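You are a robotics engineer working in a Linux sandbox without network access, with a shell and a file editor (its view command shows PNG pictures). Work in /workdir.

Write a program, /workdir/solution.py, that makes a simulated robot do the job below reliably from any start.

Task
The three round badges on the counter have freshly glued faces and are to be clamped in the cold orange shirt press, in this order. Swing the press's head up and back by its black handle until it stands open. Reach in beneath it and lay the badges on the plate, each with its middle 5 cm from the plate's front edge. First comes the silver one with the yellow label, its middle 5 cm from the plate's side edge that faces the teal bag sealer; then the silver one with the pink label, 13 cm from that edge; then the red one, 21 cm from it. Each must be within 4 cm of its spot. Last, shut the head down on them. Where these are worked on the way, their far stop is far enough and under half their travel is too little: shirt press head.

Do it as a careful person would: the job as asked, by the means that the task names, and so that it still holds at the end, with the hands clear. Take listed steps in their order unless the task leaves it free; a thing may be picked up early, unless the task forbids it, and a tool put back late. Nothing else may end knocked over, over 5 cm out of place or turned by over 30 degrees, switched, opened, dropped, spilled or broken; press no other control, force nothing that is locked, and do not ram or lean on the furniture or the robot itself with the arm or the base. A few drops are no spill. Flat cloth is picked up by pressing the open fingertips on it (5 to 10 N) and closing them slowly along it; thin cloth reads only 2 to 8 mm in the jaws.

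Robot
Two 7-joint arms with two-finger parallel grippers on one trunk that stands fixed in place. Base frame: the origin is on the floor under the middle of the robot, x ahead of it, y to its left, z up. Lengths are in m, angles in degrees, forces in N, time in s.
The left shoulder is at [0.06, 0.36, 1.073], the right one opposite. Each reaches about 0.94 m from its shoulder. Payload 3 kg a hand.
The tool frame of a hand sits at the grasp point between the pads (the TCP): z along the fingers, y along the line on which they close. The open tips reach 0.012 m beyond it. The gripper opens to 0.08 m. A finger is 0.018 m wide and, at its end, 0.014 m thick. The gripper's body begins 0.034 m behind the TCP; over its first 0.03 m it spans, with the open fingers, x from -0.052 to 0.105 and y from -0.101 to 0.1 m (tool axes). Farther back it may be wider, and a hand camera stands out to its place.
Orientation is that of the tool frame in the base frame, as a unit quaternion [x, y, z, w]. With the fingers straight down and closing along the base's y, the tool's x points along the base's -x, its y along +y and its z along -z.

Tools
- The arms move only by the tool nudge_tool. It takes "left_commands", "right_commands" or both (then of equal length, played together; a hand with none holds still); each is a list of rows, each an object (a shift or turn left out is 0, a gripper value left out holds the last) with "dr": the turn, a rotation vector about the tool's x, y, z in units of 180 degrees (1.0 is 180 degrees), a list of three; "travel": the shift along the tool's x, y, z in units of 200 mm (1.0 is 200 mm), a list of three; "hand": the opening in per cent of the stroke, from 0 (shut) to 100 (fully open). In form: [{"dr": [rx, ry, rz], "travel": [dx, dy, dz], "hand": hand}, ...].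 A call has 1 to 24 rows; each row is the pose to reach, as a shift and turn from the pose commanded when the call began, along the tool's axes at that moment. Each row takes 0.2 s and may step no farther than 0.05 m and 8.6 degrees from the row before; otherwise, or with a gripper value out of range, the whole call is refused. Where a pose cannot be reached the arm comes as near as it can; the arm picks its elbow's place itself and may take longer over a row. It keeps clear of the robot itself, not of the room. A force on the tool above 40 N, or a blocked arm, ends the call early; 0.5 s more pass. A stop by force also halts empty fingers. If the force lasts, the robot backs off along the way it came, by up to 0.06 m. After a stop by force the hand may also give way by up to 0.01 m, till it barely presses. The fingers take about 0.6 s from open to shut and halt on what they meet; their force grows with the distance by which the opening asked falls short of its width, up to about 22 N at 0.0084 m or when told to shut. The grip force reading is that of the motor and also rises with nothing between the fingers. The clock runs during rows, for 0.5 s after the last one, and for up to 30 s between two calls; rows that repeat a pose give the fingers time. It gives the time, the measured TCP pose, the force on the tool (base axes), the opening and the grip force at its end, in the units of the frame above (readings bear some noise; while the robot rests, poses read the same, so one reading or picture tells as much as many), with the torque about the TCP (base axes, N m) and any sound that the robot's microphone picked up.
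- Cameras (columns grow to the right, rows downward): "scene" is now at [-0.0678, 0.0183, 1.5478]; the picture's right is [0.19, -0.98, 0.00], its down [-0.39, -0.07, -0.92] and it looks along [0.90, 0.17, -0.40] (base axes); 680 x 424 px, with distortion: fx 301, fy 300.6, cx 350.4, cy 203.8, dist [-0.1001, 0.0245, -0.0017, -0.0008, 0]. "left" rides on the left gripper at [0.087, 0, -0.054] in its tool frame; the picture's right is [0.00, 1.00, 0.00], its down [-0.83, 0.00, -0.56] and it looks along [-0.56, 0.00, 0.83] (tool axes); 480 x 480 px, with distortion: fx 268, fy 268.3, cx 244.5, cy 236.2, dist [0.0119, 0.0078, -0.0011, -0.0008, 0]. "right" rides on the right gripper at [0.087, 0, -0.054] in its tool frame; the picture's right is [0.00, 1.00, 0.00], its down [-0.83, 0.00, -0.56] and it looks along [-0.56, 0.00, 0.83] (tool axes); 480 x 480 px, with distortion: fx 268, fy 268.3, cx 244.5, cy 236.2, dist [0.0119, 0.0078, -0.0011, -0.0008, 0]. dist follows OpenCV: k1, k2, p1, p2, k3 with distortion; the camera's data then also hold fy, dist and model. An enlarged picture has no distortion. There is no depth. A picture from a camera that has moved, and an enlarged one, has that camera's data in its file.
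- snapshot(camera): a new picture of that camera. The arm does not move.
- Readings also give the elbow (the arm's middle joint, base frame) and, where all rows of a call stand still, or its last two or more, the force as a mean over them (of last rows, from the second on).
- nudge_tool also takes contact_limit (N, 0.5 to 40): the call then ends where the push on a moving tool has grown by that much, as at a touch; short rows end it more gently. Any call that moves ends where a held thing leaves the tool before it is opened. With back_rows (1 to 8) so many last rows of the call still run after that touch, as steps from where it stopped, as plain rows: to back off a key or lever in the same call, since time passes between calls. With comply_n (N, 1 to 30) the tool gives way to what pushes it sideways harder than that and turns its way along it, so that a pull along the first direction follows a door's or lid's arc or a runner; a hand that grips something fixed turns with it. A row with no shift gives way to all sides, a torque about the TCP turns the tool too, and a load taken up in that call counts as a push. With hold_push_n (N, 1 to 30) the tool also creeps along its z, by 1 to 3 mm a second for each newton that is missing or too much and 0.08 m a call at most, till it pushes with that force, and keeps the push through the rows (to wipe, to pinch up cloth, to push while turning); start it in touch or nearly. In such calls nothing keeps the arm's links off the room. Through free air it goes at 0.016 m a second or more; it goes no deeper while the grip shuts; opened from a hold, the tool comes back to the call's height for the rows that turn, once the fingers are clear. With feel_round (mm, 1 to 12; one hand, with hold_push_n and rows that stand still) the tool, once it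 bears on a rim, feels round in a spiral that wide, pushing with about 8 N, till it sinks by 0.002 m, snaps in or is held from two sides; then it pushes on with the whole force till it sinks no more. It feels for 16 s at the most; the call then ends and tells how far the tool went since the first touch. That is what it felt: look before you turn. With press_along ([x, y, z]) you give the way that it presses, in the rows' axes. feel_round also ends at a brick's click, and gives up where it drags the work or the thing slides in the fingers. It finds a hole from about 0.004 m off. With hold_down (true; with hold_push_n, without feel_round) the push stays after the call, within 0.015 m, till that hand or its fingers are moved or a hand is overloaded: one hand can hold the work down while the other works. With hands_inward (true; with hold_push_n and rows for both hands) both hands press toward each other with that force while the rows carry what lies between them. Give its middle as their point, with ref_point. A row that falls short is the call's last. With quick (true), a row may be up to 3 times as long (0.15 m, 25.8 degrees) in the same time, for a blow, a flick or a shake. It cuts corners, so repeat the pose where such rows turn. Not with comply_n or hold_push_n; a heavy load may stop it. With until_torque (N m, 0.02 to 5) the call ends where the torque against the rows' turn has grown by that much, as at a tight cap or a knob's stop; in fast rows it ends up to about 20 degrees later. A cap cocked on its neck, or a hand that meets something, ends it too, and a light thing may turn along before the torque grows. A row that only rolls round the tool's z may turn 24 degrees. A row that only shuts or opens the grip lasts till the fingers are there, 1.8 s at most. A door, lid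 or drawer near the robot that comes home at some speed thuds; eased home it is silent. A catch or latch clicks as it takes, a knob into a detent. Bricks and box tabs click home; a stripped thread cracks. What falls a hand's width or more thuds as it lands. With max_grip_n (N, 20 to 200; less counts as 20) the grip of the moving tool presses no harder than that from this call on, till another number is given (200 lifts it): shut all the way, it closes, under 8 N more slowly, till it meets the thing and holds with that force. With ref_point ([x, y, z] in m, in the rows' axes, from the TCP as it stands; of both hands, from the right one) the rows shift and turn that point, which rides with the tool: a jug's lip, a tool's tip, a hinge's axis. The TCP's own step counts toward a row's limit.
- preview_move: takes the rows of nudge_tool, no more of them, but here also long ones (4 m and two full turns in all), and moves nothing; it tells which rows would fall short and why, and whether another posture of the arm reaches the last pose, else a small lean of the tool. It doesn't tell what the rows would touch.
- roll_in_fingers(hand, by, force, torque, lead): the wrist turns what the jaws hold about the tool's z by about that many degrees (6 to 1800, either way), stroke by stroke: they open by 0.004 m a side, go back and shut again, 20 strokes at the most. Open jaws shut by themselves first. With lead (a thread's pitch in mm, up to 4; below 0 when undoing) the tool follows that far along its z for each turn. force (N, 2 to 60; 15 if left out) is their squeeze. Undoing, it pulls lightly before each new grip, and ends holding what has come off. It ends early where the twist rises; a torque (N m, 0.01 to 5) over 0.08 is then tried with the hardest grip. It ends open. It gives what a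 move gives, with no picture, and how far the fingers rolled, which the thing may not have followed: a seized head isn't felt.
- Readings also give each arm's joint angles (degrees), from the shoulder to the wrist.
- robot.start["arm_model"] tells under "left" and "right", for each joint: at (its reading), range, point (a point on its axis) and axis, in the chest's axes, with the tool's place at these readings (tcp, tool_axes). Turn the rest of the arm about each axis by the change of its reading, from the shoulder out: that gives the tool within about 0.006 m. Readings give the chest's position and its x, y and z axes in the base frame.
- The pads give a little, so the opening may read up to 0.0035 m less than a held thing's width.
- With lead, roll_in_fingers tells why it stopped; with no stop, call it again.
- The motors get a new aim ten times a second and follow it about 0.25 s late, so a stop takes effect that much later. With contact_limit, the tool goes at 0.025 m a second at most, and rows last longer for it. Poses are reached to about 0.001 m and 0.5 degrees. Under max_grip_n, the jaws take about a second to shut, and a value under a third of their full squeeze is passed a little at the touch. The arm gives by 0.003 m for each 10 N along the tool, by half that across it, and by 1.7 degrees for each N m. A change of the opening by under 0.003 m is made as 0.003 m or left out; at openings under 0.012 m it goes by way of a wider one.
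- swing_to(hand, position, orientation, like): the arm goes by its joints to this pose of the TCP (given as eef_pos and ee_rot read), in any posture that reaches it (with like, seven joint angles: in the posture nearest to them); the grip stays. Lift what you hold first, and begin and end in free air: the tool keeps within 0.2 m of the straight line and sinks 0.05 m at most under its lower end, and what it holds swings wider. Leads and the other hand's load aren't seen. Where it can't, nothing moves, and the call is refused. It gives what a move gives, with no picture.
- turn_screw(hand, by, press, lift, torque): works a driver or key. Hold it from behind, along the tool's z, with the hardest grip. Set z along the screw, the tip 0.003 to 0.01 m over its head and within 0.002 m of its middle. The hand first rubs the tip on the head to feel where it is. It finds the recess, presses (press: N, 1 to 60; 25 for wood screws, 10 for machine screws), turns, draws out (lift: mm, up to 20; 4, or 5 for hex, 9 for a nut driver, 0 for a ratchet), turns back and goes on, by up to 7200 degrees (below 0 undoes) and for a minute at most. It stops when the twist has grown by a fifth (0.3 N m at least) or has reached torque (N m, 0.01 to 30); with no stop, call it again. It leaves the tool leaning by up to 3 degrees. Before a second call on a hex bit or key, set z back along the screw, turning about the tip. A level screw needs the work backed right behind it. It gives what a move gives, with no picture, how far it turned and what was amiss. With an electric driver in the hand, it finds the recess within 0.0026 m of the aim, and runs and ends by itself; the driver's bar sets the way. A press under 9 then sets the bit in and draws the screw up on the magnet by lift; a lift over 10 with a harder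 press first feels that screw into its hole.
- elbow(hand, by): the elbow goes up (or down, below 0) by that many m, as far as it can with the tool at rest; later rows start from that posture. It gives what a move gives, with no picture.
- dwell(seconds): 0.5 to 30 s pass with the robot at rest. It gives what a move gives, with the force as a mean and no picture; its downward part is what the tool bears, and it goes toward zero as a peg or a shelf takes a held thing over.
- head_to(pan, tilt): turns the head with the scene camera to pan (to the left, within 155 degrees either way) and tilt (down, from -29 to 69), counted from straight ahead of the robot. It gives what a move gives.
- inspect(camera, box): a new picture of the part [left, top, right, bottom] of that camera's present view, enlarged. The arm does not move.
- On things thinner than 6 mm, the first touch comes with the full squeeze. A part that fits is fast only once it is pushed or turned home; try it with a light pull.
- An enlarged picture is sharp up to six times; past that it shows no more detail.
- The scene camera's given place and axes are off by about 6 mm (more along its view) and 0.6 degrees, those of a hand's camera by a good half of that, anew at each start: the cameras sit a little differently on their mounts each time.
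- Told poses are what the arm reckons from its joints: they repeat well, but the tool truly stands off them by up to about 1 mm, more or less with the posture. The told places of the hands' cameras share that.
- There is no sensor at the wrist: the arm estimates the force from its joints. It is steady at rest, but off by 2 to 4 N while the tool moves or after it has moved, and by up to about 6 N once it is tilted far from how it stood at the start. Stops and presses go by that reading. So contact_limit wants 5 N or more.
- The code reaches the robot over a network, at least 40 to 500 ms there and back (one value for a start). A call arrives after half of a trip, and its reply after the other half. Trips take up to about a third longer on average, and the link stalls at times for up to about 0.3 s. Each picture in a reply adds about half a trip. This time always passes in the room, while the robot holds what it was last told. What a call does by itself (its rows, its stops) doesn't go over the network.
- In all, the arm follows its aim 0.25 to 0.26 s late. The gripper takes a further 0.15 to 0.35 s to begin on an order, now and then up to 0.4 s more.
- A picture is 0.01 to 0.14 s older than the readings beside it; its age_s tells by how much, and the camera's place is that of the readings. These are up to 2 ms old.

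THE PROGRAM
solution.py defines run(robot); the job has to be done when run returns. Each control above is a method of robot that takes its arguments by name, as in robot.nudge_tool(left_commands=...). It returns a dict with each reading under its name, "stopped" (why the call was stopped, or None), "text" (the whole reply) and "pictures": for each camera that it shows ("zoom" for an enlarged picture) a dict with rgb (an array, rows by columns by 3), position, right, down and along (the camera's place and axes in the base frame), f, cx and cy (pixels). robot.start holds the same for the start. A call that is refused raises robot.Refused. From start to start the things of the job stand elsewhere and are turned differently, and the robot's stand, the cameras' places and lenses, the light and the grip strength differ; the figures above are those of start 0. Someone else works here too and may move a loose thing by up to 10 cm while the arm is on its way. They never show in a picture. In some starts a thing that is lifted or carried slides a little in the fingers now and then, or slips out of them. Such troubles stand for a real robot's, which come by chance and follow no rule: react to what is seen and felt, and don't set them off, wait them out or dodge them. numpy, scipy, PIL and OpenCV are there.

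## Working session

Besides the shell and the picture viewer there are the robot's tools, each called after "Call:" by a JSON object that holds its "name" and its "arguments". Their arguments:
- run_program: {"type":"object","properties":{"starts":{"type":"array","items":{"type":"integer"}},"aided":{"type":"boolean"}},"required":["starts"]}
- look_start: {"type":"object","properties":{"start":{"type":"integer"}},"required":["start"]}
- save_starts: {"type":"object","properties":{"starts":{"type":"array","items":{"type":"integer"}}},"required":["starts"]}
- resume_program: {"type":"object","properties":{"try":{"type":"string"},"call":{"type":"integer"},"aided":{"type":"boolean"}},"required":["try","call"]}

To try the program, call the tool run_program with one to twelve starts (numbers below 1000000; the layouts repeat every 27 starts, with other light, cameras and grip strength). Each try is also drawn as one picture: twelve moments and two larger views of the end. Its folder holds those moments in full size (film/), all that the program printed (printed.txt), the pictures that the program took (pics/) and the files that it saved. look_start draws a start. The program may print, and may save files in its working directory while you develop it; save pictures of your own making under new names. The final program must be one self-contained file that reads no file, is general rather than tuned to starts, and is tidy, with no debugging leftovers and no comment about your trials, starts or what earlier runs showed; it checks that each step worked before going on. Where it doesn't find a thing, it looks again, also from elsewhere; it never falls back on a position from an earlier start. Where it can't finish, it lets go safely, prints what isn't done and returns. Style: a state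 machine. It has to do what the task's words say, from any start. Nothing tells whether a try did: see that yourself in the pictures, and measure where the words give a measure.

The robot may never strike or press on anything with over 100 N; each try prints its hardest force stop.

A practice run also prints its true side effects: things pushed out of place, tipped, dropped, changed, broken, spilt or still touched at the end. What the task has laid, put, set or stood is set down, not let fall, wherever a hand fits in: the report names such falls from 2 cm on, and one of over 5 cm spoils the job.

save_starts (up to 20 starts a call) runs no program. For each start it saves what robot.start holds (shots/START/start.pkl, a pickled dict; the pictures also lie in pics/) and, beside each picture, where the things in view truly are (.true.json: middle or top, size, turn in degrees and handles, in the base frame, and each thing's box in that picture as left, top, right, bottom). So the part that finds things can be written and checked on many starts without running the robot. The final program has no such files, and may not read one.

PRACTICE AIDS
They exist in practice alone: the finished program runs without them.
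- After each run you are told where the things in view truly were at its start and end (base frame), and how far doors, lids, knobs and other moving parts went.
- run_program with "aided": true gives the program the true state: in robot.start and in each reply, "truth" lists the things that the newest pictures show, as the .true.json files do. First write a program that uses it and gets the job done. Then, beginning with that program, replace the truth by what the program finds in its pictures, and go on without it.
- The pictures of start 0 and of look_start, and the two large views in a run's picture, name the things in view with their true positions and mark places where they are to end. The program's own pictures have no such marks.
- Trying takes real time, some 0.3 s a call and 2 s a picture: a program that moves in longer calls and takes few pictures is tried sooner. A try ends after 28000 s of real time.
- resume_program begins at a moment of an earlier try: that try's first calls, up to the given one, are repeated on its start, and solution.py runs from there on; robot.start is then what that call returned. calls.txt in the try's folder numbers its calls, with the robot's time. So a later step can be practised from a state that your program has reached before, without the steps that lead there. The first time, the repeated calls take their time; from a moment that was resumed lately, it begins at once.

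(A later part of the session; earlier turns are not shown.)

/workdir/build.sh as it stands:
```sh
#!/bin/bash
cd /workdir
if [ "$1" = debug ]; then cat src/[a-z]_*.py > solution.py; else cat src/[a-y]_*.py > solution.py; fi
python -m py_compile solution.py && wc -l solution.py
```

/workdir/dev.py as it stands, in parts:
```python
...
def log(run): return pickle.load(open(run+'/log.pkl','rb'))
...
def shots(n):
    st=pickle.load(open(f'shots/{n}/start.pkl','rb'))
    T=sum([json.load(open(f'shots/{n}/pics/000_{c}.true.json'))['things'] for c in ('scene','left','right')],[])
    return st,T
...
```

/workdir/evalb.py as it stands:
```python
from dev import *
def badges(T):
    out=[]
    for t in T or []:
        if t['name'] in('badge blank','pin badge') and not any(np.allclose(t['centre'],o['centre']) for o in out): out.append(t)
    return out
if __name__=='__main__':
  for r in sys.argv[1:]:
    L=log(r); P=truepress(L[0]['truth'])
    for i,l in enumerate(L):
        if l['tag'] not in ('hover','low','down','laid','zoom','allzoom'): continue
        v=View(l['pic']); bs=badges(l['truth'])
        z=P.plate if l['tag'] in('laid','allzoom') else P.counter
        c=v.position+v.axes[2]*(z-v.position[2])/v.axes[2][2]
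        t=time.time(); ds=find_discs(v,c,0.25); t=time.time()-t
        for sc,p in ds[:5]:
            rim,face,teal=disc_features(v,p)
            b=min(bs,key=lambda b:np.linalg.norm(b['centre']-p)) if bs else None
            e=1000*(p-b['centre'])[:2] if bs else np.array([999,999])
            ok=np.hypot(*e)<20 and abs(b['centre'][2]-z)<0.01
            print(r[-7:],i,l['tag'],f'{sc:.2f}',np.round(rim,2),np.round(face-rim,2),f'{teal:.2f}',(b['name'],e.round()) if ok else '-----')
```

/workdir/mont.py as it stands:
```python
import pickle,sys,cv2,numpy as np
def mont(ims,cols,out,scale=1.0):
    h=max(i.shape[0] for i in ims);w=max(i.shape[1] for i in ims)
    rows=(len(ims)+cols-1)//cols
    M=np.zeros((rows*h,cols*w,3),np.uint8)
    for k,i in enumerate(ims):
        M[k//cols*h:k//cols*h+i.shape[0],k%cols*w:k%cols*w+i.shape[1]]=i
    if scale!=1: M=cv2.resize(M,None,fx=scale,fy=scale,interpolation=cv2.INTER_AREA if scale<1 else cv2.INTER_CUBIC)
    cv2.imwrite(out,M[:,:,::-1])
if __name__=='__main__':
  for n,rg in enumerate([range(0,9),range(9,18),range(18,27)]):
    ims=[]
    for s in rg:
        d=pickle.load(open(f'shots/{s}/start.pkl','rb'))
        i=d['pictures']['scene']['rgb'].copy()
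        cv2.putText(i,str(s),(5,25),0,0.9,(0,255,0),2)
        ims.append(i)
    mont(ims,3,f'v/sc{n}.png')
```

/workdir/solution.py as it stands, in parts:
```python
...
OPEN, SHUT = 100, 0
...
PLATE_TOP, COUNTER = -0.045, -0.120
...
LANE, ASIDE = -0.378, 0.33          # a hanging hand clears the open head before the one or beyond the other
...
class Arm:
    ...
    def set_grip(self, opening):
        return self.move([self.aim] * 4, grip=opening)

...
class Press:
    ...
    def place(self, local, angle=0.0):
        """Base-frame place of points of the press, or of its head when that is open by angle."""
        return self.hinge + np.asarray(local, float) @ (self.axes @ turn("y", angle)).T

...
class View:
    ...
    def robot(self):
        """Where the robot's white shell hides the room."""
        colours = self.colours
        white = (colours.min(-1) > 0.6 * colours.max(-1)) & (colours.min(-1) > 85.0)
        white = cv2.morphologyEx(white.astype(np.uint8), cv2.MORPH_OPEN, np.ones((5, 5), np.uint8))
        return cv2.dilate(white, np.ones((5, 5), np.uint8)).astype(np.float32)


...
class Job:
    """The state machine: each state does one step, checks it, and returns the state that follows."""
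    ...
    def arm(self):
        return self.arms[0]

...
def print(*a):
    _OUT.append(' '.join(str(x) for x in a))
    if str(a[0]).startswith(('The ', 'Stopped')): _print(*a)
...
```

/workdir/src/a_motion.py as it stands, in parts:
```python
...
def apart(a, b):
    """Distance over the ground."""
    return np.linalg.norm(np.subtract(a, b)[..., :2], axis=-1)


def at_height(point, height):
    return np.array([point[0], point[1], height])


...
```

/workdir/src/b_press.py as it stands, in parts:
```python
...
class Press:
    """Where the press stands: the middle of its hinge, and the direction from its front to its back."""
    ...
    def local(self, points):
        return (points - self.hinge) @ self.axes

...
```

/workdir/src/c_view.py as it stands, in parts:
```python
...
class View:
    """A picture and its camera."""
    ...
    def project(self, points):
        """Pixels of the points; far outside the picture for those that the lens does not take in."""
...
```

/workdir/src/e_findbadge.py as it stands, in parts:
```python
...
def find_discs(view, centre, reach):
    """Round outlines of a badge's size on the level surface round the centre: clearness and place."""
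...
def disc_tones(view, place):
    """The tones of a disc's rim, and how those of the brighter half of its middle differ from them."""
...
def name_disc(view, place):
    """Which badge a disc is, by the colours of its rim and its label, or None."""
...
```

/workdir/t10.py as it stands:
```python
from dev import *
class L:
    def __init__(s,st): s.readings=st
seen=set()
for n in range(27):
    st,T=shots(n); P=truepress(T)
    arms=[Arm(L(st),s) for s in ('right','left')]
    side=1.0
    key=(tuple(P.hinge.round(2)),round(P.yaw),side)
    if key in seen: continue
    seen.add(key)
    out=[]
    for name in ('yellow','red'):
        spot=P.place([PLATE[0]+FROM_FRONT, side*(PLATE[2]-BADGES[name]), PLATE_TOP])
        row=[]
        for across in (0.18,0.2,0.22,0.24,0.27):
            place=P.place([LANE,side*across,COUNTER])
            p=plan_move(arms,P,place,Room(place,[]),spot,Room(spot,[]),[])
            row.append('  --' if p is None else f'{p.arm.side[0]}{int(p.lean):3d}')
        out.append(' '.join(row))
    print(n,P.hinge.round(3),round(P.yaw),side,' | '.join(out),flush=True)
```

```bash
cd /workdir && sed -i "s/^    seal=.*$/    side=1.0/; /^    side=np.sign/d" t10.py && timeout 560 python t10.py
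```

```text
0 [ 0.993 -0.185  1.   ] 0 1.0   -- r-32 r-24 l 20 l  4 |   -- r-32 r-24 l 20 r  8
2 [ 0.993 -0.285  1.   ] 0 1.0   -- r-32 r-24 r 20 r  4 |   -- r-32 r-24 r 20 r  4
8 [ 0.993 -0.235  1.   ] 0 1.0   -- r-32 r-24 l 20 r  4 |   -- r-32 r-24 l 20 r  4
12 [ 0.536 -0.868  1.   ] -45 1.0   -- r-32 r-24 r-24 r  8 |   -- r-32 r-24 r-24 r  4
15 [ 0.993 -0.135  1.   ] 0 1.0   -- r-32 r-24 l 20 l  4 |   -- r-32 r-24 l 20 l  4
26 [ 0.607 -0.797  1.   ] -45 1.0   -- r-32 r-24 r-24 r-20 |   -- r-32 r-24 r-24 r-20
```

```bash
cd /workdir && cat > fault_drop.py <<'E'


# practice harness: let the badge go at the plate's edge
import random
_lay = Job.carry_badge
_DROPS = {}
def _carry(self):
    name = self.badge
    if name in _DROPS: return _lay(self)
    seed = int(abs(self.link.robot.start['left_eef_pos'][0]) * 1e4) + len(_DROPS)
    across = _DROPS[name] = random.Random(seed).uniform(0.192, 0.222)
    spot = self.spot
    self.spot = lambda n: self.press.place([LANE, self.side * across, PLATE_TOP])
    r = _lay(self)
    del self.spot
    if r.__name__ != 'lay_badge':
        del _DROPS[name]; return r
    print('The harness drops', name, 'at', round(across, 3))
    self.arm.set_grip(OPEN)
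    return self.lose_badge
_carry.__name__ = 'carry_badge'
Job.carry_badge = _carry
E
./build.sh debug && cat fault_drop.py >> solution.py
```

```text
1182 solution.py
```

Call:
{"name": "run_program", "arguments": {"starts": [141,142,143,144,145,147], "aided": true}}

```text
start 141: the program ran to its end; ended at 142 s after 95 calls; force stops 23, the hardest at 46 N; side effects: yellow blank was dropped, not set down; picture: runs/019_start141/film.png
truly, at the start (base frame, m): shirt press head middle [0.762, -0.185, 0.979], turned to -0.0 degrees (shut 0.0, open 55.0); badge blank middle [0.677, 0.346, 0.883], turned 68.0 degrees; badge blank middle [0.546, 0.373, 0.883], turned -100.0 degrees; pin badge middle [0.562, 0.458, 0.883], turned -100.0 degrees
truly, at the end (base frame, m): shirt press head middle [0.841, -0.185, 1.175], turned to 54.2 degrees (shut 0.0, open 55.0); badge blank middle [0.658, 0.132, 0.883], turned -20.0 degrees; shirt press platen top [0.748, -0.185, 0.955], turned -90.0 degrees
truly, parts that move: shirt press head turns from 0 (shut) to 55 (open) degrees: -0 at the start, -0 to 55 on the way, 54.2 at the end; shirt press heat knob turns from 0 (shut) to 120 (open) degrees: 0 at the start, 0 to 0 on the way, 0 at the end; shirt press power switch turns from -7 (shut) to 7 (open) degrees: -7 at the start, -7 to -7 on the way, -7 at the end; bag sealer timer knob turns from 0 (shut) to 270 (open) degrees: -0 at the start, -0 to -0 on the way, -0 at the end; bag sealer power switch turns from -7 (shut) to 7 (open) degrees: -7 at the start, -7 to -7 on the way, -7 at the end; bag sealer bar turns from 0 (shut) to 20 (open) degrees: -0 at the start, -0 to -0 on the way, -0 at the end; badge press lever turns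 from 0 (shut) to 53 (open) degrees: -0 at the start, -0 to -0 on the way, -0 at the end; label printer power button slides from 0 (shut) to 2 (open) mm: -0 at the start, -0 to -0 on the way, -0 at the end
The harness drops yellow at 0.207
The yellow badge slipped out of the fingers.
Stopped: the yellow badge is nowhere to be seen. Not done: lay the yellow badge, lay the pink badge, lay the red badge, shut the press.

start 142: the program ran to its end; ended at 227 s after 130 calls; force stops 15, the hardest at 45 N; side effects: pink blank was dropped, not set down; picture: runs/019_start142/film.png
truly, at the start (base frame, m): shirt press head middle [0.762, -0.185, 0.979], turned to -0.0 degrees (shut 0.0, open 55.0); badge blank middle [0.693, 0.22, 0.883], turned 33.0 degrees; badge blank middle [0.784, 0.389, 0.883], turned -58.0 degrees; pin badge middle [0.601, 0.435, 0.883], turned -62.0 degrees
truly, at the end (base frame, m): shirt press head middle [0.84, -0.185, 1.175], turned to 54.0 degrees (shut 0.0, open 55.0); badge blank middle [0.617, -0.045, 0.958], turned -8.0 degrees; shirt press platen top [0.748, -0.185, 0.955], turned -90.0 degrees; badge blank middle [0.617, 0.035, 0.883], turned 118.0 degrees
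truly, parts that move: shirt press head turns from 0 (shut) to 55 (open) degrees: -0 at the start, -0 to 55 on the way, 54 at the end; shirt press heat knob turns from 0 (shut) to 120 (open) degrees: 0 at the start, 0 to 0 on the way, 0 at the end; shirt press power switch turns from -7 (shut) to 7 (open) degrees: -7 at the start, -7 to -7 on the way, -7 at the end; bag sealer timer knob turns from 0 (shut) to 270 (open) degrees: -0 at the start, -0 to -0 on the way, -0 at the end; bag sealer power switch turns from -7 (shut) to 7 (open) degrees: -7 at the start, -7 to -7 on the way, -7 at the end; bag sealer bar turns from 0 (shut) to 20 (open) degrees: -0 at the start, -0 to -0 on the way, -0 at the end; badge press lever turns from 0 (shut) to 53 (open) degrees: -0 at the start, -0 to -0 on the way, -0 at the end; label printer power button slides from 0 (shut) to 2 (open) mm: -0 at the start, -0 to -0 on the way, -0 at the end
The harness drops yellow at 0.204
The yellow badge slipped out of the fingers.
The harness drops pink at 0.193
The pink badge slipped out of the fingers.
Stopped: the pink badge is nowhere to be seen. Not done: lay the pink badge, lay the red badge, shut the press.

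start 143: the program ran to its end; ended at 144 s after 96 calls; force stops 26, the hardest at 48 N; side effects: yellow blank was dropped, not set down; picture: runs/019_start143/film.png
truly, at the start (base frame, m): shirt press head middle [0.762, -0.235, 0.979], turned to -0.0 degrees (shut 0.0, open 55.0); badge blank middle [0.673, 0.309, 0.883], turned -81.0 degrees; badge blank middle [0.764, 0.149, 0.883], turned -41.0 degrees; pin badge middle [0.582, 0.328, 0.883], turned -31.0 degrees
truly, at the end (base frame, m): shirt press head middle [0.84, -0.235, 1.175], turned to 54.0 degrees (shut 0.0, open 55.0); badge blank middle [0.554, 0.042, 0.883], turned 162.0 degrees; shirt press platen top [0.748, -0.235, 0.955], turned -90.0 degrees; badge blank middle [0.764, 0.149, 0.883], turned -41.0 degrees
truly, parts that move: shirt press head turns from 0 (shut) to 55 (open) degrees: -0 at the start, -0 to 55 on the way, 54 at the end; shirt press heat knob turns from 0 (shut) to 120 (open) degrees: 0 at the start, 0 to 0 on the way, 0 at the end; shirt press power switch turns from -7 (shut) to 7 (open) degrees: -7 at the start, -7 to -7 on the way, -7 at the end; bag sealer timer knob turns from 0 (shut) to 270 (open) degrees: -0 at the start, -0 to -0 on the way, -0 at the end; bag sealer power switch turns from -7 (shut) to 7 (open) degrees: -7 at the start, -7 to -7 on the way, -7 at the end; bag sealer bar turns from 0 (shut) to 20 (open) degrees: -0 at the start, -0 to -0 on the way, -0 at the end; badge press lever turns from 0 (shut) to 53 (open) degrees: -0 at the start, -0 to -0 on the way, -0 at the end
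The harness drops yellow at 0.205
The yellow badge slipped out of the fingers.
Stopped: the yellow badge is nowhere to be seen. Not done: lay the yellow badge, lay the pink badge, lay the red badge, shut the press.

start 144: the program ran to its end; ended at 159 s after 84 calls; force stops 16, the hardest at 46 N; side effects: yellow blank was dropped, not set down; picture: runs/019_start144/film.png
truly, at the start (base frame, m): shirt press head middle [0.762, -0.185, 0.979], turned to -0.0 degrees (shut 0.0, open 55.0); badge blank middle [0.604, 0.239, 0.883], turned -148.0 degrees; badge blank middle [0.71, 0.255, 0.883], turned 161.0 degrees; pin badge middle [0.567, 0.454, 0.883], turned 150.0 degrees
truly, at the end (base frame, m): shirt press head middle [0.84, -0.185, 1.174], turned to 53.9 degrees (shut 0.0, open 55.0); badge blank middle [0.577, 0.042, 0.883], turned -142.0 degrees; shirt press platen top [0.748, -0.185, 0.955], turned -90.0 degrees; badge blank middle [0.71, 0.255, 0.883], turned 161.0 degrees
truly, parts that move: shirt press head turns from 0 (shut) to 55 (open) degrees: -0 at the start, -0 to 55 on the way, 53.9 at the end; shirt press heat knob turns from 0 (shut) to 120 (open) degrees: 0 at the start, 0 to 0 on the way, 0 at the end; shirt press power switch turns from -7 (shut) to 7 (open) degrees: -7 at the start, -7 to -7 on the way, -7 at the end; bag sealer timer knob turns from 0 (shut) to 270 (open) degrees: -0 at the start, -0 to -0 on the way, -0 at the end; bag sealer power switch turns from -7 (shut) to 7 (open) degrees: -7 at the start, -7 to -7 on the way, -7 at the end; bag sealer bar turns from 0 (shut) to 20 (open) degrees: -0 at the start, -0 to -0 on the way, -0 at the end; badge press lever turns from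 0 (shut) to 53 (open) degrees: -0 at the start, -0 to -0 on the way, -0 at the end; label printer power button slides from 0 (shut) to 2 (open) mm: -0 at the start, -0 to -0 on the way, -0 at the end
The harness drops yellow at 0.212
The yellow badge slipped out of the fingers.
Stopped: the yellow badge is nowhere to be seen. Not done: lay the yellow badge, lay the pink badge, lay the red badge, shut the press.

start 145: the program ran to its end; ended at 352 s after 169 calls; force stops 11, the hardest at 48 N; side effects: none; picture: runs/019_start145/film.png
truly, at the start (base frame, m): shirt press head middle [0.762, -0.185, 0.979], turned to -0.0 degrees (shut 0.0, open 55.0); badge blank middle [0.675, 0.21, 0.883], turned 125.0 degrees; badge blank middle [0.554, 0.343, 0.883], turned 157.0 degrees; pin badge middle [0.583, 0.459, 0.883], turned -148.0 degrees
truly, at the end (base frame, m): shirt press head middle [0.84, -0.185, 1.174], turned to 53.9 degrees (shut 0.0, open 55.0); badge blank middle [0.615, 0.013, 0.958], turned 108.0 degrees; shirt press platen top [0.748, -0.185, 0.955], turned -90.0 degrees; badge blank middle [0.554, 0.343, 0.883], turned 157.0 degrees; pin badge middle [0.583, 0.459, 0.883], turned -148.0 degrees
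truly, parts that move: shirt press head turns from 0 (shut) to 55 (open) degrees: -0 at the start, -0 to 55 on the way, 53.9 at the end; shirt press heat knob turns from 0 (shut) to 120 (open) degrees: 0 at the start, 0 to 0 on the way, 0 at the end; shirt press power switch turns from -7 (shut) to 7 (open) degrees: -7 at the start, -7 to -7 on the way, -7 at the end; bag sealer timer knob turns from 0 (shut) to 270 (open) degrees: -0 at the start, -0 to -0 on the way, -0 at the end; bag sealer power switch turns from -7 (shut) to 7 (open) degrees: -7 at the start, -7 to -7 on the way, -7 at the end; bag sealer bar turns from 0 (shut) to 20 (open) degrees: -0 at the start, -0 to -0 on the way, -0 at the end
The harness drops yellow at 0.197
The yellow badge slipped out of the fingers.
Stopped: the step 'examine_badge' keeps failing. Not done: lay the yellow badge, lay the pink badge, lay the red badge, shut the press.

start 147: the program ran to its end; ended at 169 s after 104 calls; force stops 33, the hardest at 44 N; side effects: yellow blank was dropped, not set down; picture: runs/019_start147/film.png
truly, at the start (base frame, m): shirt press head middle [0.373, -0.705, 0.979], turned to -0.0 degrees (shut 0.0, open 55.0); badge blank middle [0.676, -0.075, 0.883], turned 134.0 degrees; shirt press platen top [0.363, -0.695, 0.955], turned -135.0 degrees; badge blank middle [0.697, -0.174, 0.883], turned -28.0 degrees; pin badge middle [0.807, -0.085, 0.883], turned 102.0 degrees
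truly, at the end (base frame, m): shirt press head middle [0.43, -0.762, 1.177], turned to 54.8 degrees (shut 0.0, open 55.0); badge blank middle [0.46, -0.41, 0.883], turned -154.0 degrees; shirt press platen top [0.363, -0.695, 0.955], turned -135.0 degrees; badge blank middle [0.697, -0.174, 0.883], turned -28.0 degrees; pin badge middle [0.807, -0.085, 0.883], turned 102.0 degrees
truly, parts that move: shirt press head turns from 0 (shut) to 55 (open) degrees: -0 at the start, -0 to 55 on the way, 54.8 at the end; shirt press heat knob turns from 0 (shut) to 120 (open) degrees: 0 at the start, 0 to 0 on the way, 0 at the end; shirt press power switch turns from -7 (shut) to 7 (open) degrees: -7 at the start, -7 to -7 on the way, -7 at the end; bag sealer power switch turns from -7 (shut) to 7 (open) degrees: -7 at the start, -7 to -7 on the way, -7 at the end; bag sealer timer knob turns from 0 (shut) to 270 (open) degrees: -0 at the start, -0 to -0 on the way, -0 at the end; badge press lever turns from 0 (shut) to 53 (open) degrees: -0 at the start, -0 to -0 on the way, -0 at the end; bag sealer bar turns from 0 (shut) to 20 (open) degrees: -0 at the start, -0 to -0 on the way, -0 at the end
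The harness drops yellow at 0.21
The yellow badge slipped out of the fingers.
Stopped: the yellow badge is nowhere to be seen. Not done: lay the yellow badge, lay the pink badge, lay the red badge, shut the press.
```

```bash
cd /workdir && cat > t11.py <<'E'
from dev import *
ims=[]
for r in sorted(glob.glob('runs/019*')):
    L=log(r); t=open(r+'/debug.txt').read().split('\n')
    i=max(k for k,l in enumerate(t) if 'harness' in l)
    n=int([l for l in t[i:] if 'examine_badge' in l][0].split('#')[1])
    l=L[n]; v=View(l['pic'])
    b=[x for x in l['truth'] if 'badge' in x['name'] and 'press' not in x['name']]
    P=Press(*l['press']); b=min(b,key=lambda x:abs(P.local(np.array(x['middle']))[1]-0.23)); print(r,b)
    c=v.project(np.array(b['middle'])).round().astype(int)
    im=np.pad(v.rgb,((200,200),(200,200),(0,0)))[c[1]+80:c[1]+320,c[0]+80:c[0]+320]
    ims.append(cv2.resize(im,None,fx=2,fy=2,interpolation=cv2.INTER_CUBIC))
mont(ims,3,'v/a.png',1.0)
E
python t11.py; sed -n 1,45p runs/019_start145/debug.txt | cut -c1-220
```

```text
0.0 find_press yellow #0
    press [ 0.96  -0.185  1.02 ] 0.0 bar [ 0.585 -0.185  1.073]
5.2 measure_press yellow #0
    press [ 0.9931 -0.1864  0.9989] -0.14 bar [ 0.6181 -0.1855  1.0519]
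7.7 open_press yellow #1
    raised 55.33 42.9 [0.006 0.    0.   ]
    seen 54.0
    angle 55.0
58.9 search_badge yellow #2
58.9 examine_badge yellow #3
    at [0.674 0.209 0.879] left lean 0.0 twists 0 0 room [0.122 0.16 ] slide None
    touch 1.6
    width 0.0539 carry_badge
The harness drops yellow at 0.197
The yellow badge slipped out of the fingers.
83.4 examine_badge yellow #5
93.2 search_badge yellow #6
98.7 examine_badge yellow #7
103.2 search_badge yellow #8
109.9 examine_badge yellow #9
114.4 search_badge yellow #10
119.8 examine_badge yellow #11
125.0 search_badge yellow #12
131.8 examine_badge yellow #13
137.0 search_badge yellow #14
143.7 examine_badge yellow #15
148.3 search_badge yellow #16
155.2 examine_badge yellow #17
159.8 search_badge yellow #18
165.7 examine_badge yellow #19
171.1 search_badge yellow #20
177.8 examine_badge yellow #21
183.1 search_badge yellow #22
188.5 examine_badge yellow #23
193.1 search_badge yellow #24
199.8 examine_badge yellow #25
205.1 search_badge yellow #26
211.9 examine_badge yellow #27
216.4 search_badge yellow #28
221.6 examine_badge yellow #29
226.1 search_badge yellow #30
231.2 examine_badge yellow #31
236.4 search_badge yellow #32
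243.2 examine_badge yellow #33
247.7 search_badge yellow #34Traceback (most recent call last):
  File "/workdir/t11.py", line 9, in <module>
    P=Press(*l['press']); b=min(b,key=lambda x:abs(P.local(np.array(x['middle']))[1]-0.23)); print(r,b)
                            ~~~^^^^^^^^^^^^^^^^^^^^^^^^^^^^^^^^^^^^^^^^^^^^^^^^^^^^^^^^^^^^
  File "/workdir/t11.py", line 9, in <lambda>
    P=Press(*l['press']); b=min(b,key=lambda x:abs(P.local(np.array(x['middle']))[1]-0.23)); print(r,b)
                                                                    ~^^^^^^^^^^
KeyError: 'middle'
```

View /workdir/v/a.png

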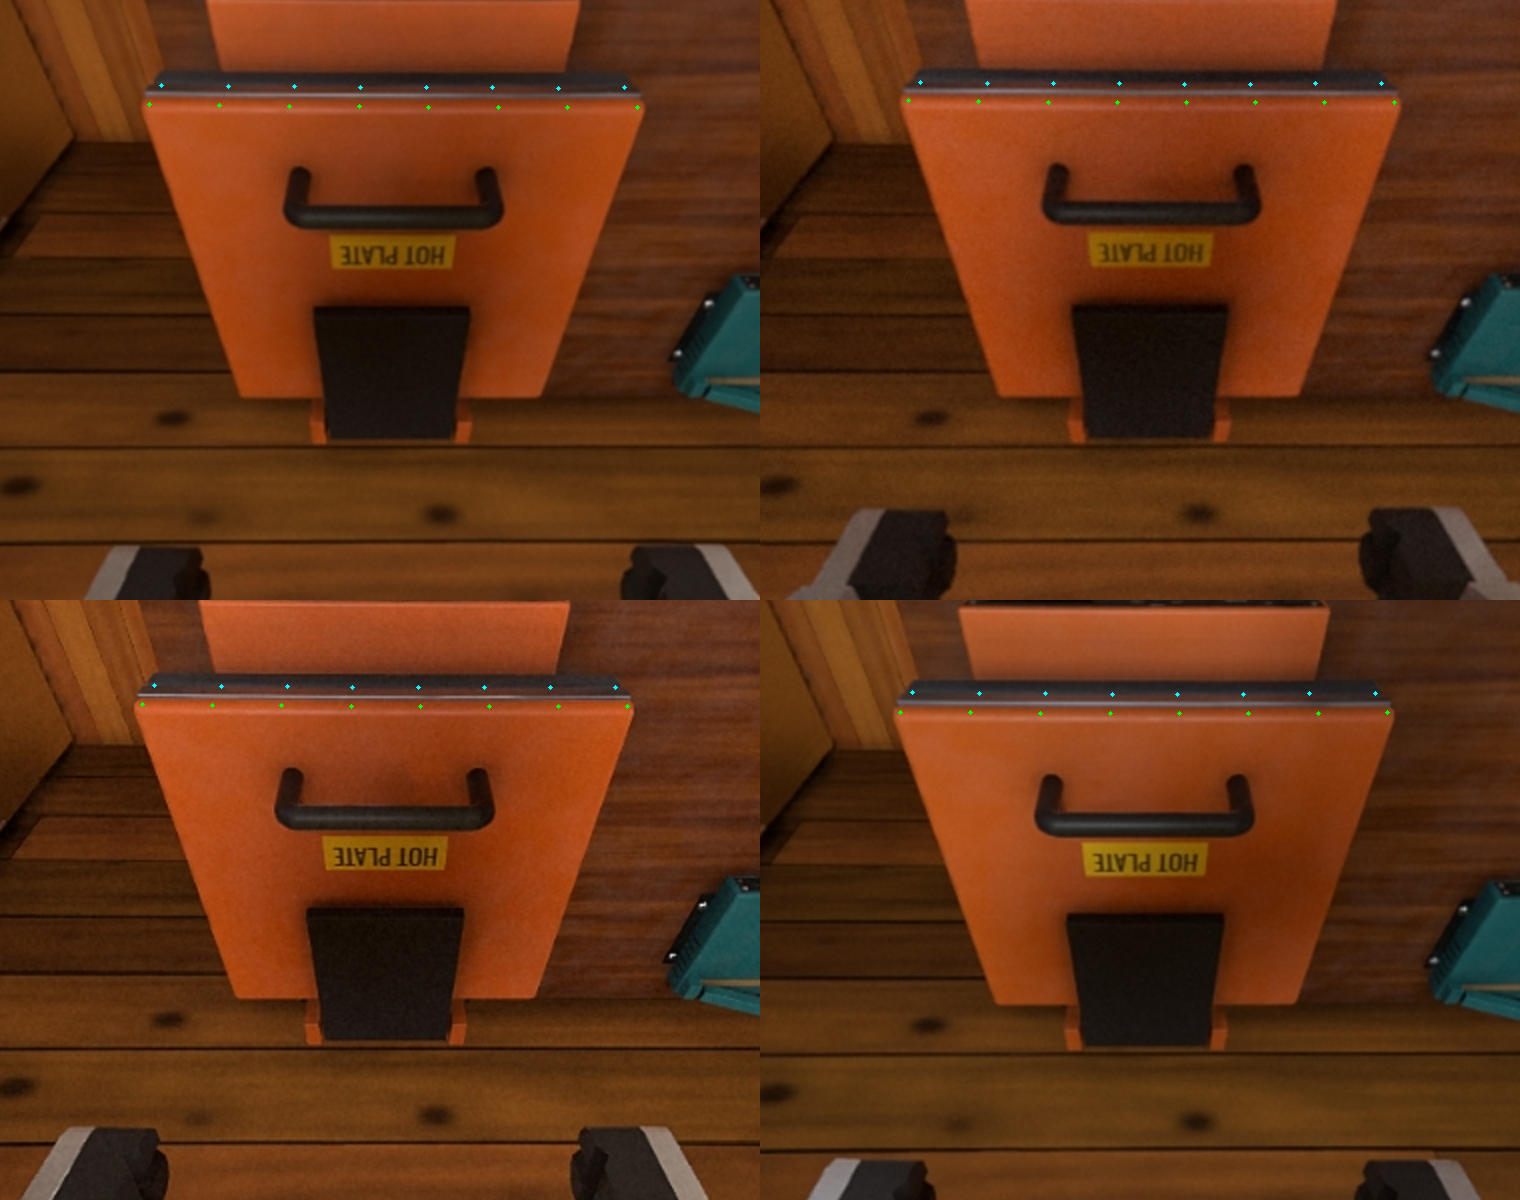

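```bash
cd /workdir && sed -i "s/if 'badge' in x\['name'\] and 'press' not in x\['name'\]/if x['name'] in ('badge blank','pin badge')/" t11.py && rm v/a.png && python t11.py
```

```text
Traceback (most recent call last):
  File "/workdir/t11.py", line 9, in <module>
    P=Press(*l['press']); b=min(b,key=lambda x:abs(P.local(np.array(x['middle']))[1]-0.23)); print(r,b)
                            ~~~^^^^^^^^^^^^^^^^^^^^^^^^^^^^^^^^^^^^^^^^^^^^^^^^^^^^^^^^^^^^
  File "/workdir/t11.py", line 9, in <lambda>
    P=Press(*l['press']); b=min(b,key=lambda x:abs(P.local(np.array(x['middle']))[1]-0.23)); print(r,b)
                                                                    ~^^^^^^^^^^
KeyError: 'middle'
```

View /workdir/v/a.png

```text
The path /workdir/v/a.png does not exist. Please provide a valid path.
```

```bash
cd /workdir && cat > t11.py <<'E'
from dev import *
ims=[]
for r in sorted(glob.glob('runs/019*')):
    L=log(r); t=open(r+'/debug.txt').read().split('\n')
    i=max(k for k,l in enumerate(t) if 'harness' in l)
    n=int([l for l in t[i:] if 'examine_badge' in l][0].split('#')[1])
    l=L[n]; v=View(l['pic'])
    b=[x for x in l['truth'] if x['name'] in ('badge blank','pin badge')]
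    mid=lambda x:np.array(x.get('middle',x.get('top')))
    P=Press(*l['press']); b=min(b,key=lambda x:abs(P.local(mid(x))[1]-0.23)); print(r,b)
    c=v.project(mid(b)).round().astype(int)
    im=np.pad(v.rgb,((200,200),(200,200),(0,0)))[c[1]+80:c[1]+320,c[0]+80:c[0]+320]
    ims.append(cv2.resize(im,None,fx=2,fy=2,interpolation=cv2.INTER_CUBIC))
mont(ims,3,'v/a.png',1.0)
E
python t11.py
```

```text
Traceback (most recent call last):
  File "/workdir/t11.py", line 10, in <module>
    P=Press(*l['press']); b=min(b,key=lambda x:abs(P.local(mid(x))[1]-0.23)); print(r,b)
                            ~~~^^^^^^^^^^^^^^^^^^^^^^^^^^^^^^^^^^^^^^^^^^^^^
  File "/workdir/t11.py", line 10, in <lambda>
    P=Press(*l['press']); b=min(b,key=lambda x:abs(P.local(mid(x))[1]-0.23)); print(r,b)
                                                   ~~~~~~~^^^^^^^^
  File "<string>", line 18, in local
TypeError: unsupported operand type(s) for -: 'NoneType' and 'float'
```

```bash
cd /workdir && python - <<'E'
from dev import *
L=log('runs/019_start141')
print([x for x in L[5]['truth'] if 'badge' in x['name']])
E
grep -n "def badges" -A8 evalb.py
```

```text
[{'name': 'badge blank', 'centre': [0.677, 0.346, 0.883], 'size': [0.058, 0.055, 0.006], 'yaw': 68.0, 'tilt': 0, 'foot_top_z': [0.88, 0.886]}, {'name': 'badge blank', 'centre': [0.546, 0.373, 0.883], 'size': [0.058, 0.055, 0.006], 'yaw': -100.0, 'tilt': 0, 'foot_top_z': [0.88, 0.886]}, {'name': 'pin badge', 'centre': [0.562, 0.458, 0.883], 'size': [0.058, 0.055, 0.006], 'yaw': -100.0, 'tilt': 0, 'foot_top_z': [0.88, 0.886]}, {'name': 'badge press lever', 'centre': [0.879, 0.695, 1.045], 'handles': [[0.807, 0.695, 1.146]], 'moves': 'turns', 'axis': [0.0, -1.0, 0.0], 'pivot': [0.968, 0.695, 0.954], 'now': -0.0, 'shut_open': [0.0, 53.0]}]
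2:def badges(T):
3-    out=[]
4-    for t in T or []:
5-        if t['name'] in('badge blank','pin badge') and not any(np.allclose(t['centre'],o['centre']) for o in out): out.append(t)
6-    return out
7-if __name__=='__main__':
8-  for r in sys.argv[1:]:
9-    L=log(r); P=truepress(L[0]['truth'])
10-    for i,l in enumerate(L):
```

```bash
cd /workdir && cat > t11.py <<'E'
from dev import *
ims=[]
for r in sorted(glob.glob('runs/019*')):
    L=log(r); t=open(r+'/debug.txt').read().split('\n')
    i=max(k for k,l in enumerate(t) if 'harness' in l)
    n=int([l for l in t[i:] if 'examine_badge' in l][0].split('#')[1])
    l=L[n]; v=View(l['pic'])
    b=[x for x in l['truth'] if x['name'] in ('badge blank','pin badge')]
    mid=lambda x:np.array(x['centre'])
    P=Press(*l['press']); b=min(b,key=lambda x:abs(P.local(mid(x))[1]-0.23)); print(r,b)
    c=v.project(mid(b)).round().astype(int)
    im=np.pad(v.rgb,((200,200),(200,200),(0,0)))[c[1]+80:c[1]+320,c[0]+80:c[0]+320]
    ims.append(cv2.resize(im,None,fx=2,fy=2,interpolation=cv2.INTER_CUBIC))
mont(ims,3,'v/a.png',1.0)
E
python t11.py
```

```text
runs/019_start141 {'name': 'badge blank', 'centre': [0.658, 0.132, 0.883], 'size': [0.058, 0.055, 0.006], 'yaw': -20.0, 'tilt': 180, 'foot_top_z': [0.88, 0.886]}
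runs/019_start142 {'name': 'badge blank', 'centre': [0.617, 0.035, 0.883], 'size': [0.058, 0.055, 0.006], 'yaw': 118.0, 'tilt': 180, 'foot_top_z': [0.88, 0.886]}
runs/019_start143 {'name': 'badge blank', 'centre': [0.554, 0.042, 0.883], 'size': [0.058, 0.055, 0.006], 'yaw': 162.0, 'tilt': 180, 'foot_top_z': [0.88, 0.886]}
runs/019_start144 {'name': 'badge blank', 'centre': [0.577, 0.042, 0.883], 'size': [0.058, 0.055, 0.006], 'yaw': -142.0, 'tilt': 180, 'foot_top_z': [0.88, 0.886]}
runs/019_start145 {'name': 'badge blank', 'centre': [0.615, 0.013, 0.958], 'size': [0.058, 0.055, 0.006], 'yaw': 108.0, 'tilt': 0, 'foot_top_z': [0.955, 0.961]}
runs/019_start147 {'name': 'badge blank', 'centre': [0.46, -0.41, 0.883], 'size': [0.058, 0.055, 0.006], 'yaw': -154.0, 'tilt': 180, 'foot_top_z': [0.88, 0.886]}
```

View /workdir/v/a.png

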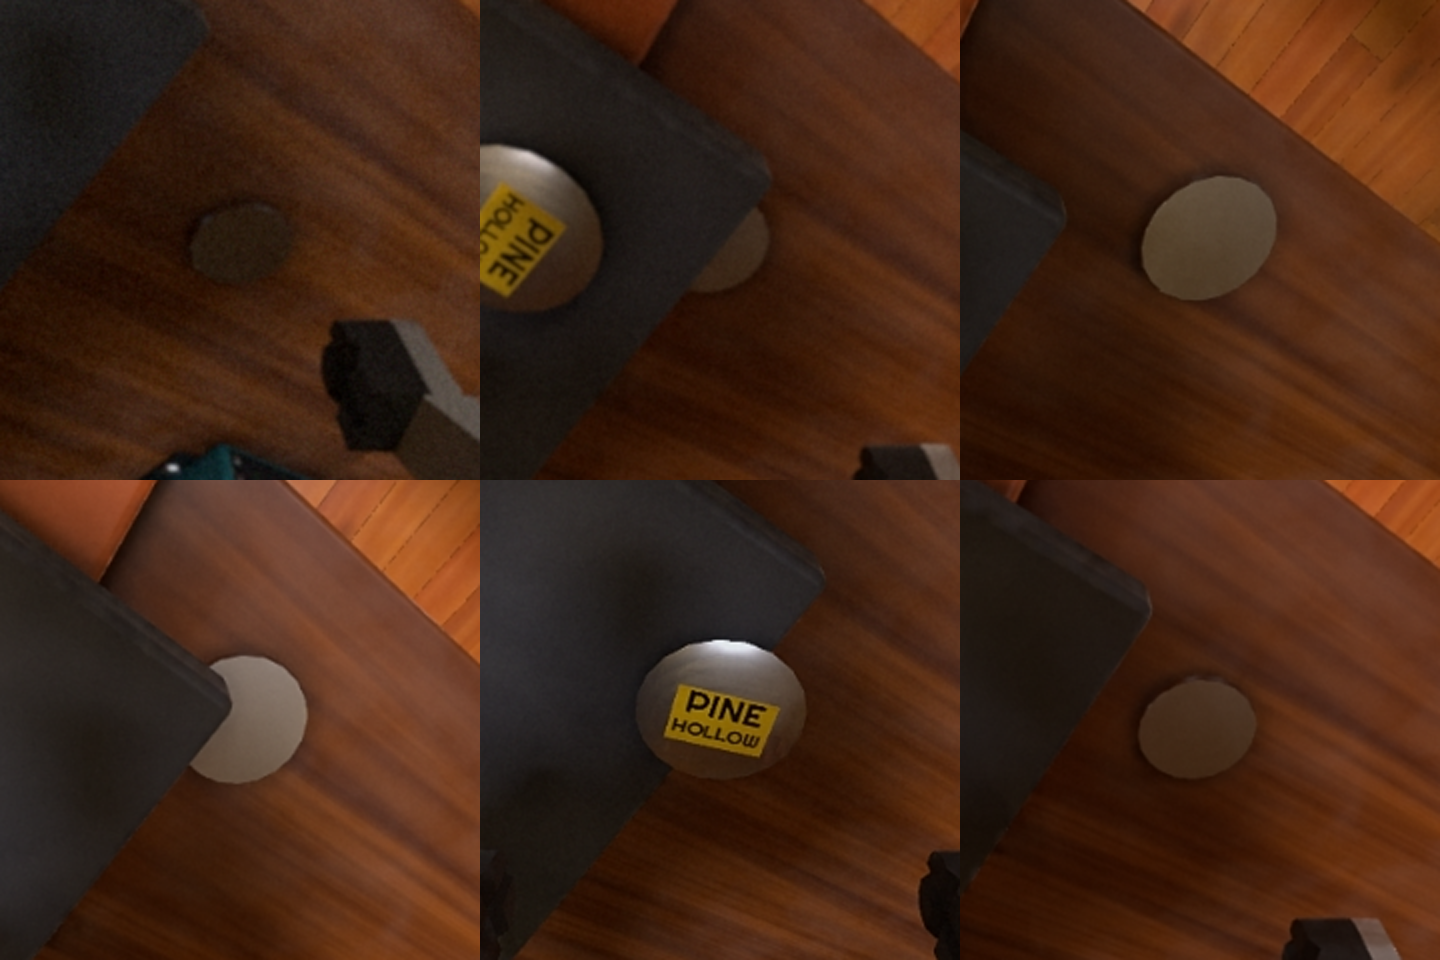

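```bash
cd /workdir && cat kin.py | head -60; python - <<'E'
from dev import *
st,T=shots(0)
m=st['arm_model']
for s in ('left','right'):
    print(s,[ (j['range']) for j in (m[s]['joints'] if 'joints' in m[s] else m[s])] )
for r in sorted(glob.glob('runs/019*')):
    L=log(r); t=open(r+'/debug.txt').read().split('\n')
    i=max(k for k,l in enumerate(t) if 'harness' in l)
    n=int([l for l in t[i:] if 'examine_badge' in l][0].split('#')[1])
    print(r)
    for l in L[n:n+11]:
        v=View(l['pic']); P=Press(*l['press'])
        b=[x for x in l['truth'] if x['name'] in ('badge blank','pin badge') and x['tilt']>90]
        if not b: print('  ',l['cam'],'-'); continue
        c=np.array(b[0]['centre']); 
        D=find_discs(v,at_height(c,P.counter),0.2)
        print('  ',l['cam'],[(round(s,2),int(1000*apart(p,c)),*[x.round(2).tolist() for x in disc_tones(v,p)]) for s,p in D if name_disc(v,p) is None])
E
```

```text
from base import *
from scipy.optimize import least_squares
class Arm:
    def __init__(s,start,h):
        m=start['arm_model'][h]
        C=np.array(start['chest axes']).T; o=np.array(start['chest position'])
        s.at=np.radians(m['at']); s.lim=np.radians(m['range'])
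        s.pt=np.array(m['point'])@C.T+o; s.ax=np.array(m['axis'])@C.T; s.ax/=np.linalg.norm(s.ax,axis=1)[:,None]
        s.tcp=C@m['tcp']+o; s.R=C@np.array(m['tool_axes']).T
    def fk(s,q):
        R=np.eye(3); t=np.zeros(3); P=[];A=[]
        for i in range(7):
            P.append(R@s.pt[i]+t); A.append(R@s.ax[i])
            Ri=cv2.Rodrigues(s.ax[i]*(q[i]-s.at[i]))[0]
            t=t+R@(s.pt[i]-Ri@s.pt[i]); R=R@Ri
        return R@s.tcp+t,R@s.R,np.array(P),np.array(A)
    def ik(s,p,R,q0,it=80):
        q=np.array(q0,float)
        for _ in range(it):
            p1,R1,P,A=s.fk(q)
            e=np.r_[p-p1,0.3*cv2.Rodrigues(R@R1.T)[0][:,0]]
            if np.linalg.norm(e)<2e-4: break
            J=np.r_[np.cross(A,p1-P).T,0.3*A.T]
            for _2 in range(2):
                dq=J.T@np.linalg.solve(J@J.T+4e-4*np.eye(6),e)
                hit=(q+dq<s.lim[:,0])|(q+dq>s.lim[:,1])
                if not hit.any(): break
                J=J*~hit
            q=np.clip(q+dq*min(1,0.4/max(abs(dq).max(),1e-9)),*s.lim.T)
        return q,np.linalg.norm(e)
class Fake:
    def __init__(s,n):
        s.start=pickle.load(open(f'shots/{n}/start.pkl','rb'))
        s.start['truth']=sum([json.load(open(f'shots/{n}/pics/000_{c}.true.json'))['things'] for c in ('scene','left','right')],[])Traceback (most recent call last):
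  File "<stdin>", line 5, in <module>
TypeError: string indices must be integers, not 'str'
```

```bash
cd /workdir && cat > t12.py <<'E'
from dev import *
st,T=shots(0)
for s in ('left','right'): print(s,st['arm_model'][s]['range'])
for r in sorted(glob.glob('runs/019*')):
    L=log(r); t=open(r+'/debug.txt').read().split('\n')
    i=max(k for k,l in enumerate(t) if 'harness' in l)
    n=int([l for l in t[i:] if 'examine_badge' in l][0].split('#')[1])
    print(r)
    for l in L[n:n+11]:
        v=View(l['pic']); P=Press(*l['press'])
        b=[x for x in l['truth'] if x['name'] in ('badge blank','pin badge') and x['tilt']>90]
        if not b: continue
        c=np.array(b[0]['centre']); 
        D=find_discs(v,at_height(c,P.counter),0.2)
        print('  ',l['cam'],[(round(s,2),int(1000*apart(p,c)),*[x.astype(float).round(2).tolist() for x in disc_tones(v,p)]) for s,p in D if name_disc(v,p) is None])
E
python t12.py
```

```text
left [[-164.0, 164.0], [-99.0, 99.0], [-164.0, 164.0], [6.0, 174.0], [-164.0, 164.0], [-33.0, 179.0], [-209.0, 119.0]]
right [[-164.0, 164.0], [-99.0, 99.0], [-164.0, 164.0], [6.0, 174.0], [-164.0, 164.0], [-33.0, 179.0], [-209.0, 119.0]]
runs/019_start141
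   right [(0.59, 3, [3.65, 0.38, -0.5], [0.01, -0.01, -0.01])]
   zoom [(0.82, 13, [4.23, 0.23, -0.21], [0.0, -0.0, 0.0])]
   zoom [(0.82, 13, [4.24, 0.23, -0.21], [0.0, -0.0, -0.0])]
   scene [(0.71, 10, [3.83, 0.28, -0.23], [-0.0, -0.02, 0.03])]
   zoom []
   scene []
   zoom []
   right [(0.43, 2, [3.94, 0.19, -0.09], [0.01, -0.0, -0.0])]
   left [(0.91, 2, [4.49, 0.1, -0.03], [0.01, -0.01, 0.0])]
   left []
   left []
runs/019_start142
   right [(0.54, 94, [4.23, 0.32, -1.27], [0.24, -0.03, -0.08])]
   zoom [(0.53, 6, [4.04, 0.24, -0.12], [0.01, -0.02, 0.02])]
   zoom [(0.52, 6, [4.04, 0.25, -0.12], [0.02, -0.02, 0.01])]
   scene [(0.42, 140, [3.32, 0.38, -0.18], [0.15, -0.28, 0.15]), (0.58, 8, [3.75, 0.31, -0.23], [0.0, -0.1, 0.13])]
   zoom []
   scene [(0.41, 138, [3.39, 0.34, -0.18], [0.1, -0.23, 0.16])]
   zoom []
   right [(0.55, 77, [4.14, 0.41, -1.38], [0.12, -0.02, -0.13])]
   left [(0.9, 2, [4.46, 0.06, -0.03], [0.05, -0.02, 0.02]), (0.41, 128, [2.54, 0.68, -0.24], [-0.06, -0.01, 0.03])]
   left []
   left []
runs/019_start143
   right [(0.88, 3, [4.41, 0.23, -0.31], [0.01, -0.01, 0.01])]
   zoom [(0.81, 4, [4.25, 0.24, -0.11], [-0.0, -0.0, 0.0])]
   zoom [(0.4, 168, [3.71, 0.35, -0.17], [0.09, -0.24, 0.14]), (0.83, 4, [4.24, 0.24, -0.11], [-0.0, -0.0, -0.01])]
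   scene [(0.72, 6, [3.96, 0.27, -0.14], [-0.01, -0.04, 0.02])]
   zoom []
   scene [(0.43, 167, [3.47, 0.41, -0.18], [0.11, -0.28, 0.13]), (0.72, 5, [4.08, 0.26, -0.17], [0.0, -0.02, 0.0])]
   zoom []
   right []
   left [(0.94, 8, [5.27, 0.04, -0.04], [0.04, -0.0, 0.0])]
   left []
   left []
runs/019_start144
   right [(0.6, 2, [4.6, 0.14, -0.11], [0.11, 0.02, -0.03])]
   zoom [(0.83, 5, [4.28, 0.17, -0.04], [0.01, -0.01, 0.01])]
   zoom [(0.42, 116, [3.73, 0.27, -0.06], [0.03, -0.19, 0.09]), (0.82, 5, [4.27, 0.18, -0.04], [0.01, -0.02, 0.0])]
   scene [(0.78, 15, [3.94, 0.18, -0.04], [0.0, -0.04, 0.0])]
   zoom []
   scene [(0.43, 123, [3.38, 0.32, -0.08], [0.06, -0.24, 0.12]), (0.75, 7, [3.93, 0.22, -0.08], [0.0, -0.04, 0.02])]
   zoom []
   right [(0.48, 2, [4.6, 0.13, -0.1], [-0.17, -0.08, 0.14])]
   left [(0.9, 3, [4.97, 0.08, -0.05], [-0.0, -0.0, 0.0])]
   left []
   left []
runs/019_start145
runs/019_start147
   right [(0.83, 6, [4.1, 0.4, -0.44], [0.01, -0.0, -0.01])]
   zoom [(0.71, 11, [4.05, 0.42, -0.23], [0.02, -0.01, 0.02])]
   scene [(0.41, 259, [4.08, 0.89, -0.96], [0.01, 0.0, -0.08]), (0.41, 12, [3.8, 0.46, -0.29], [-0.0, -0.06, 0.09])]
   zoom [(0.43, 261, [4.17, 0.9, -1.04], [0.0, -0.01, -0.05]), (0.7, 11, [3.91, 0.4, -0.24], [-0.01, -0.02, -0.03])]
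   scene [(0.41, 174, [3.41, 0.46, -0.2], [0.19, -0.29, 0.16]), (0.52, 11, [3.85, 0.41, -0.23], [-0.01, -0.05, 0.03])]
   zoom []
   scene [(0.42, 192, [3.24, 0.42, -0.15], [-0.09, -0.23, 0.15]), (0.53, 11, [3.77, 0.39, -0.29], [0.06, -0.08, -0.03])]
   zoom []
   right [(0.74, 5, [4.23, 0.33, -0.22], [0.04, -0.02, 0.01])]
   right [(0.92, 4, [4.85, 0.15, -0.12], [0.05, -0.0, -0.02])]
   right []
```

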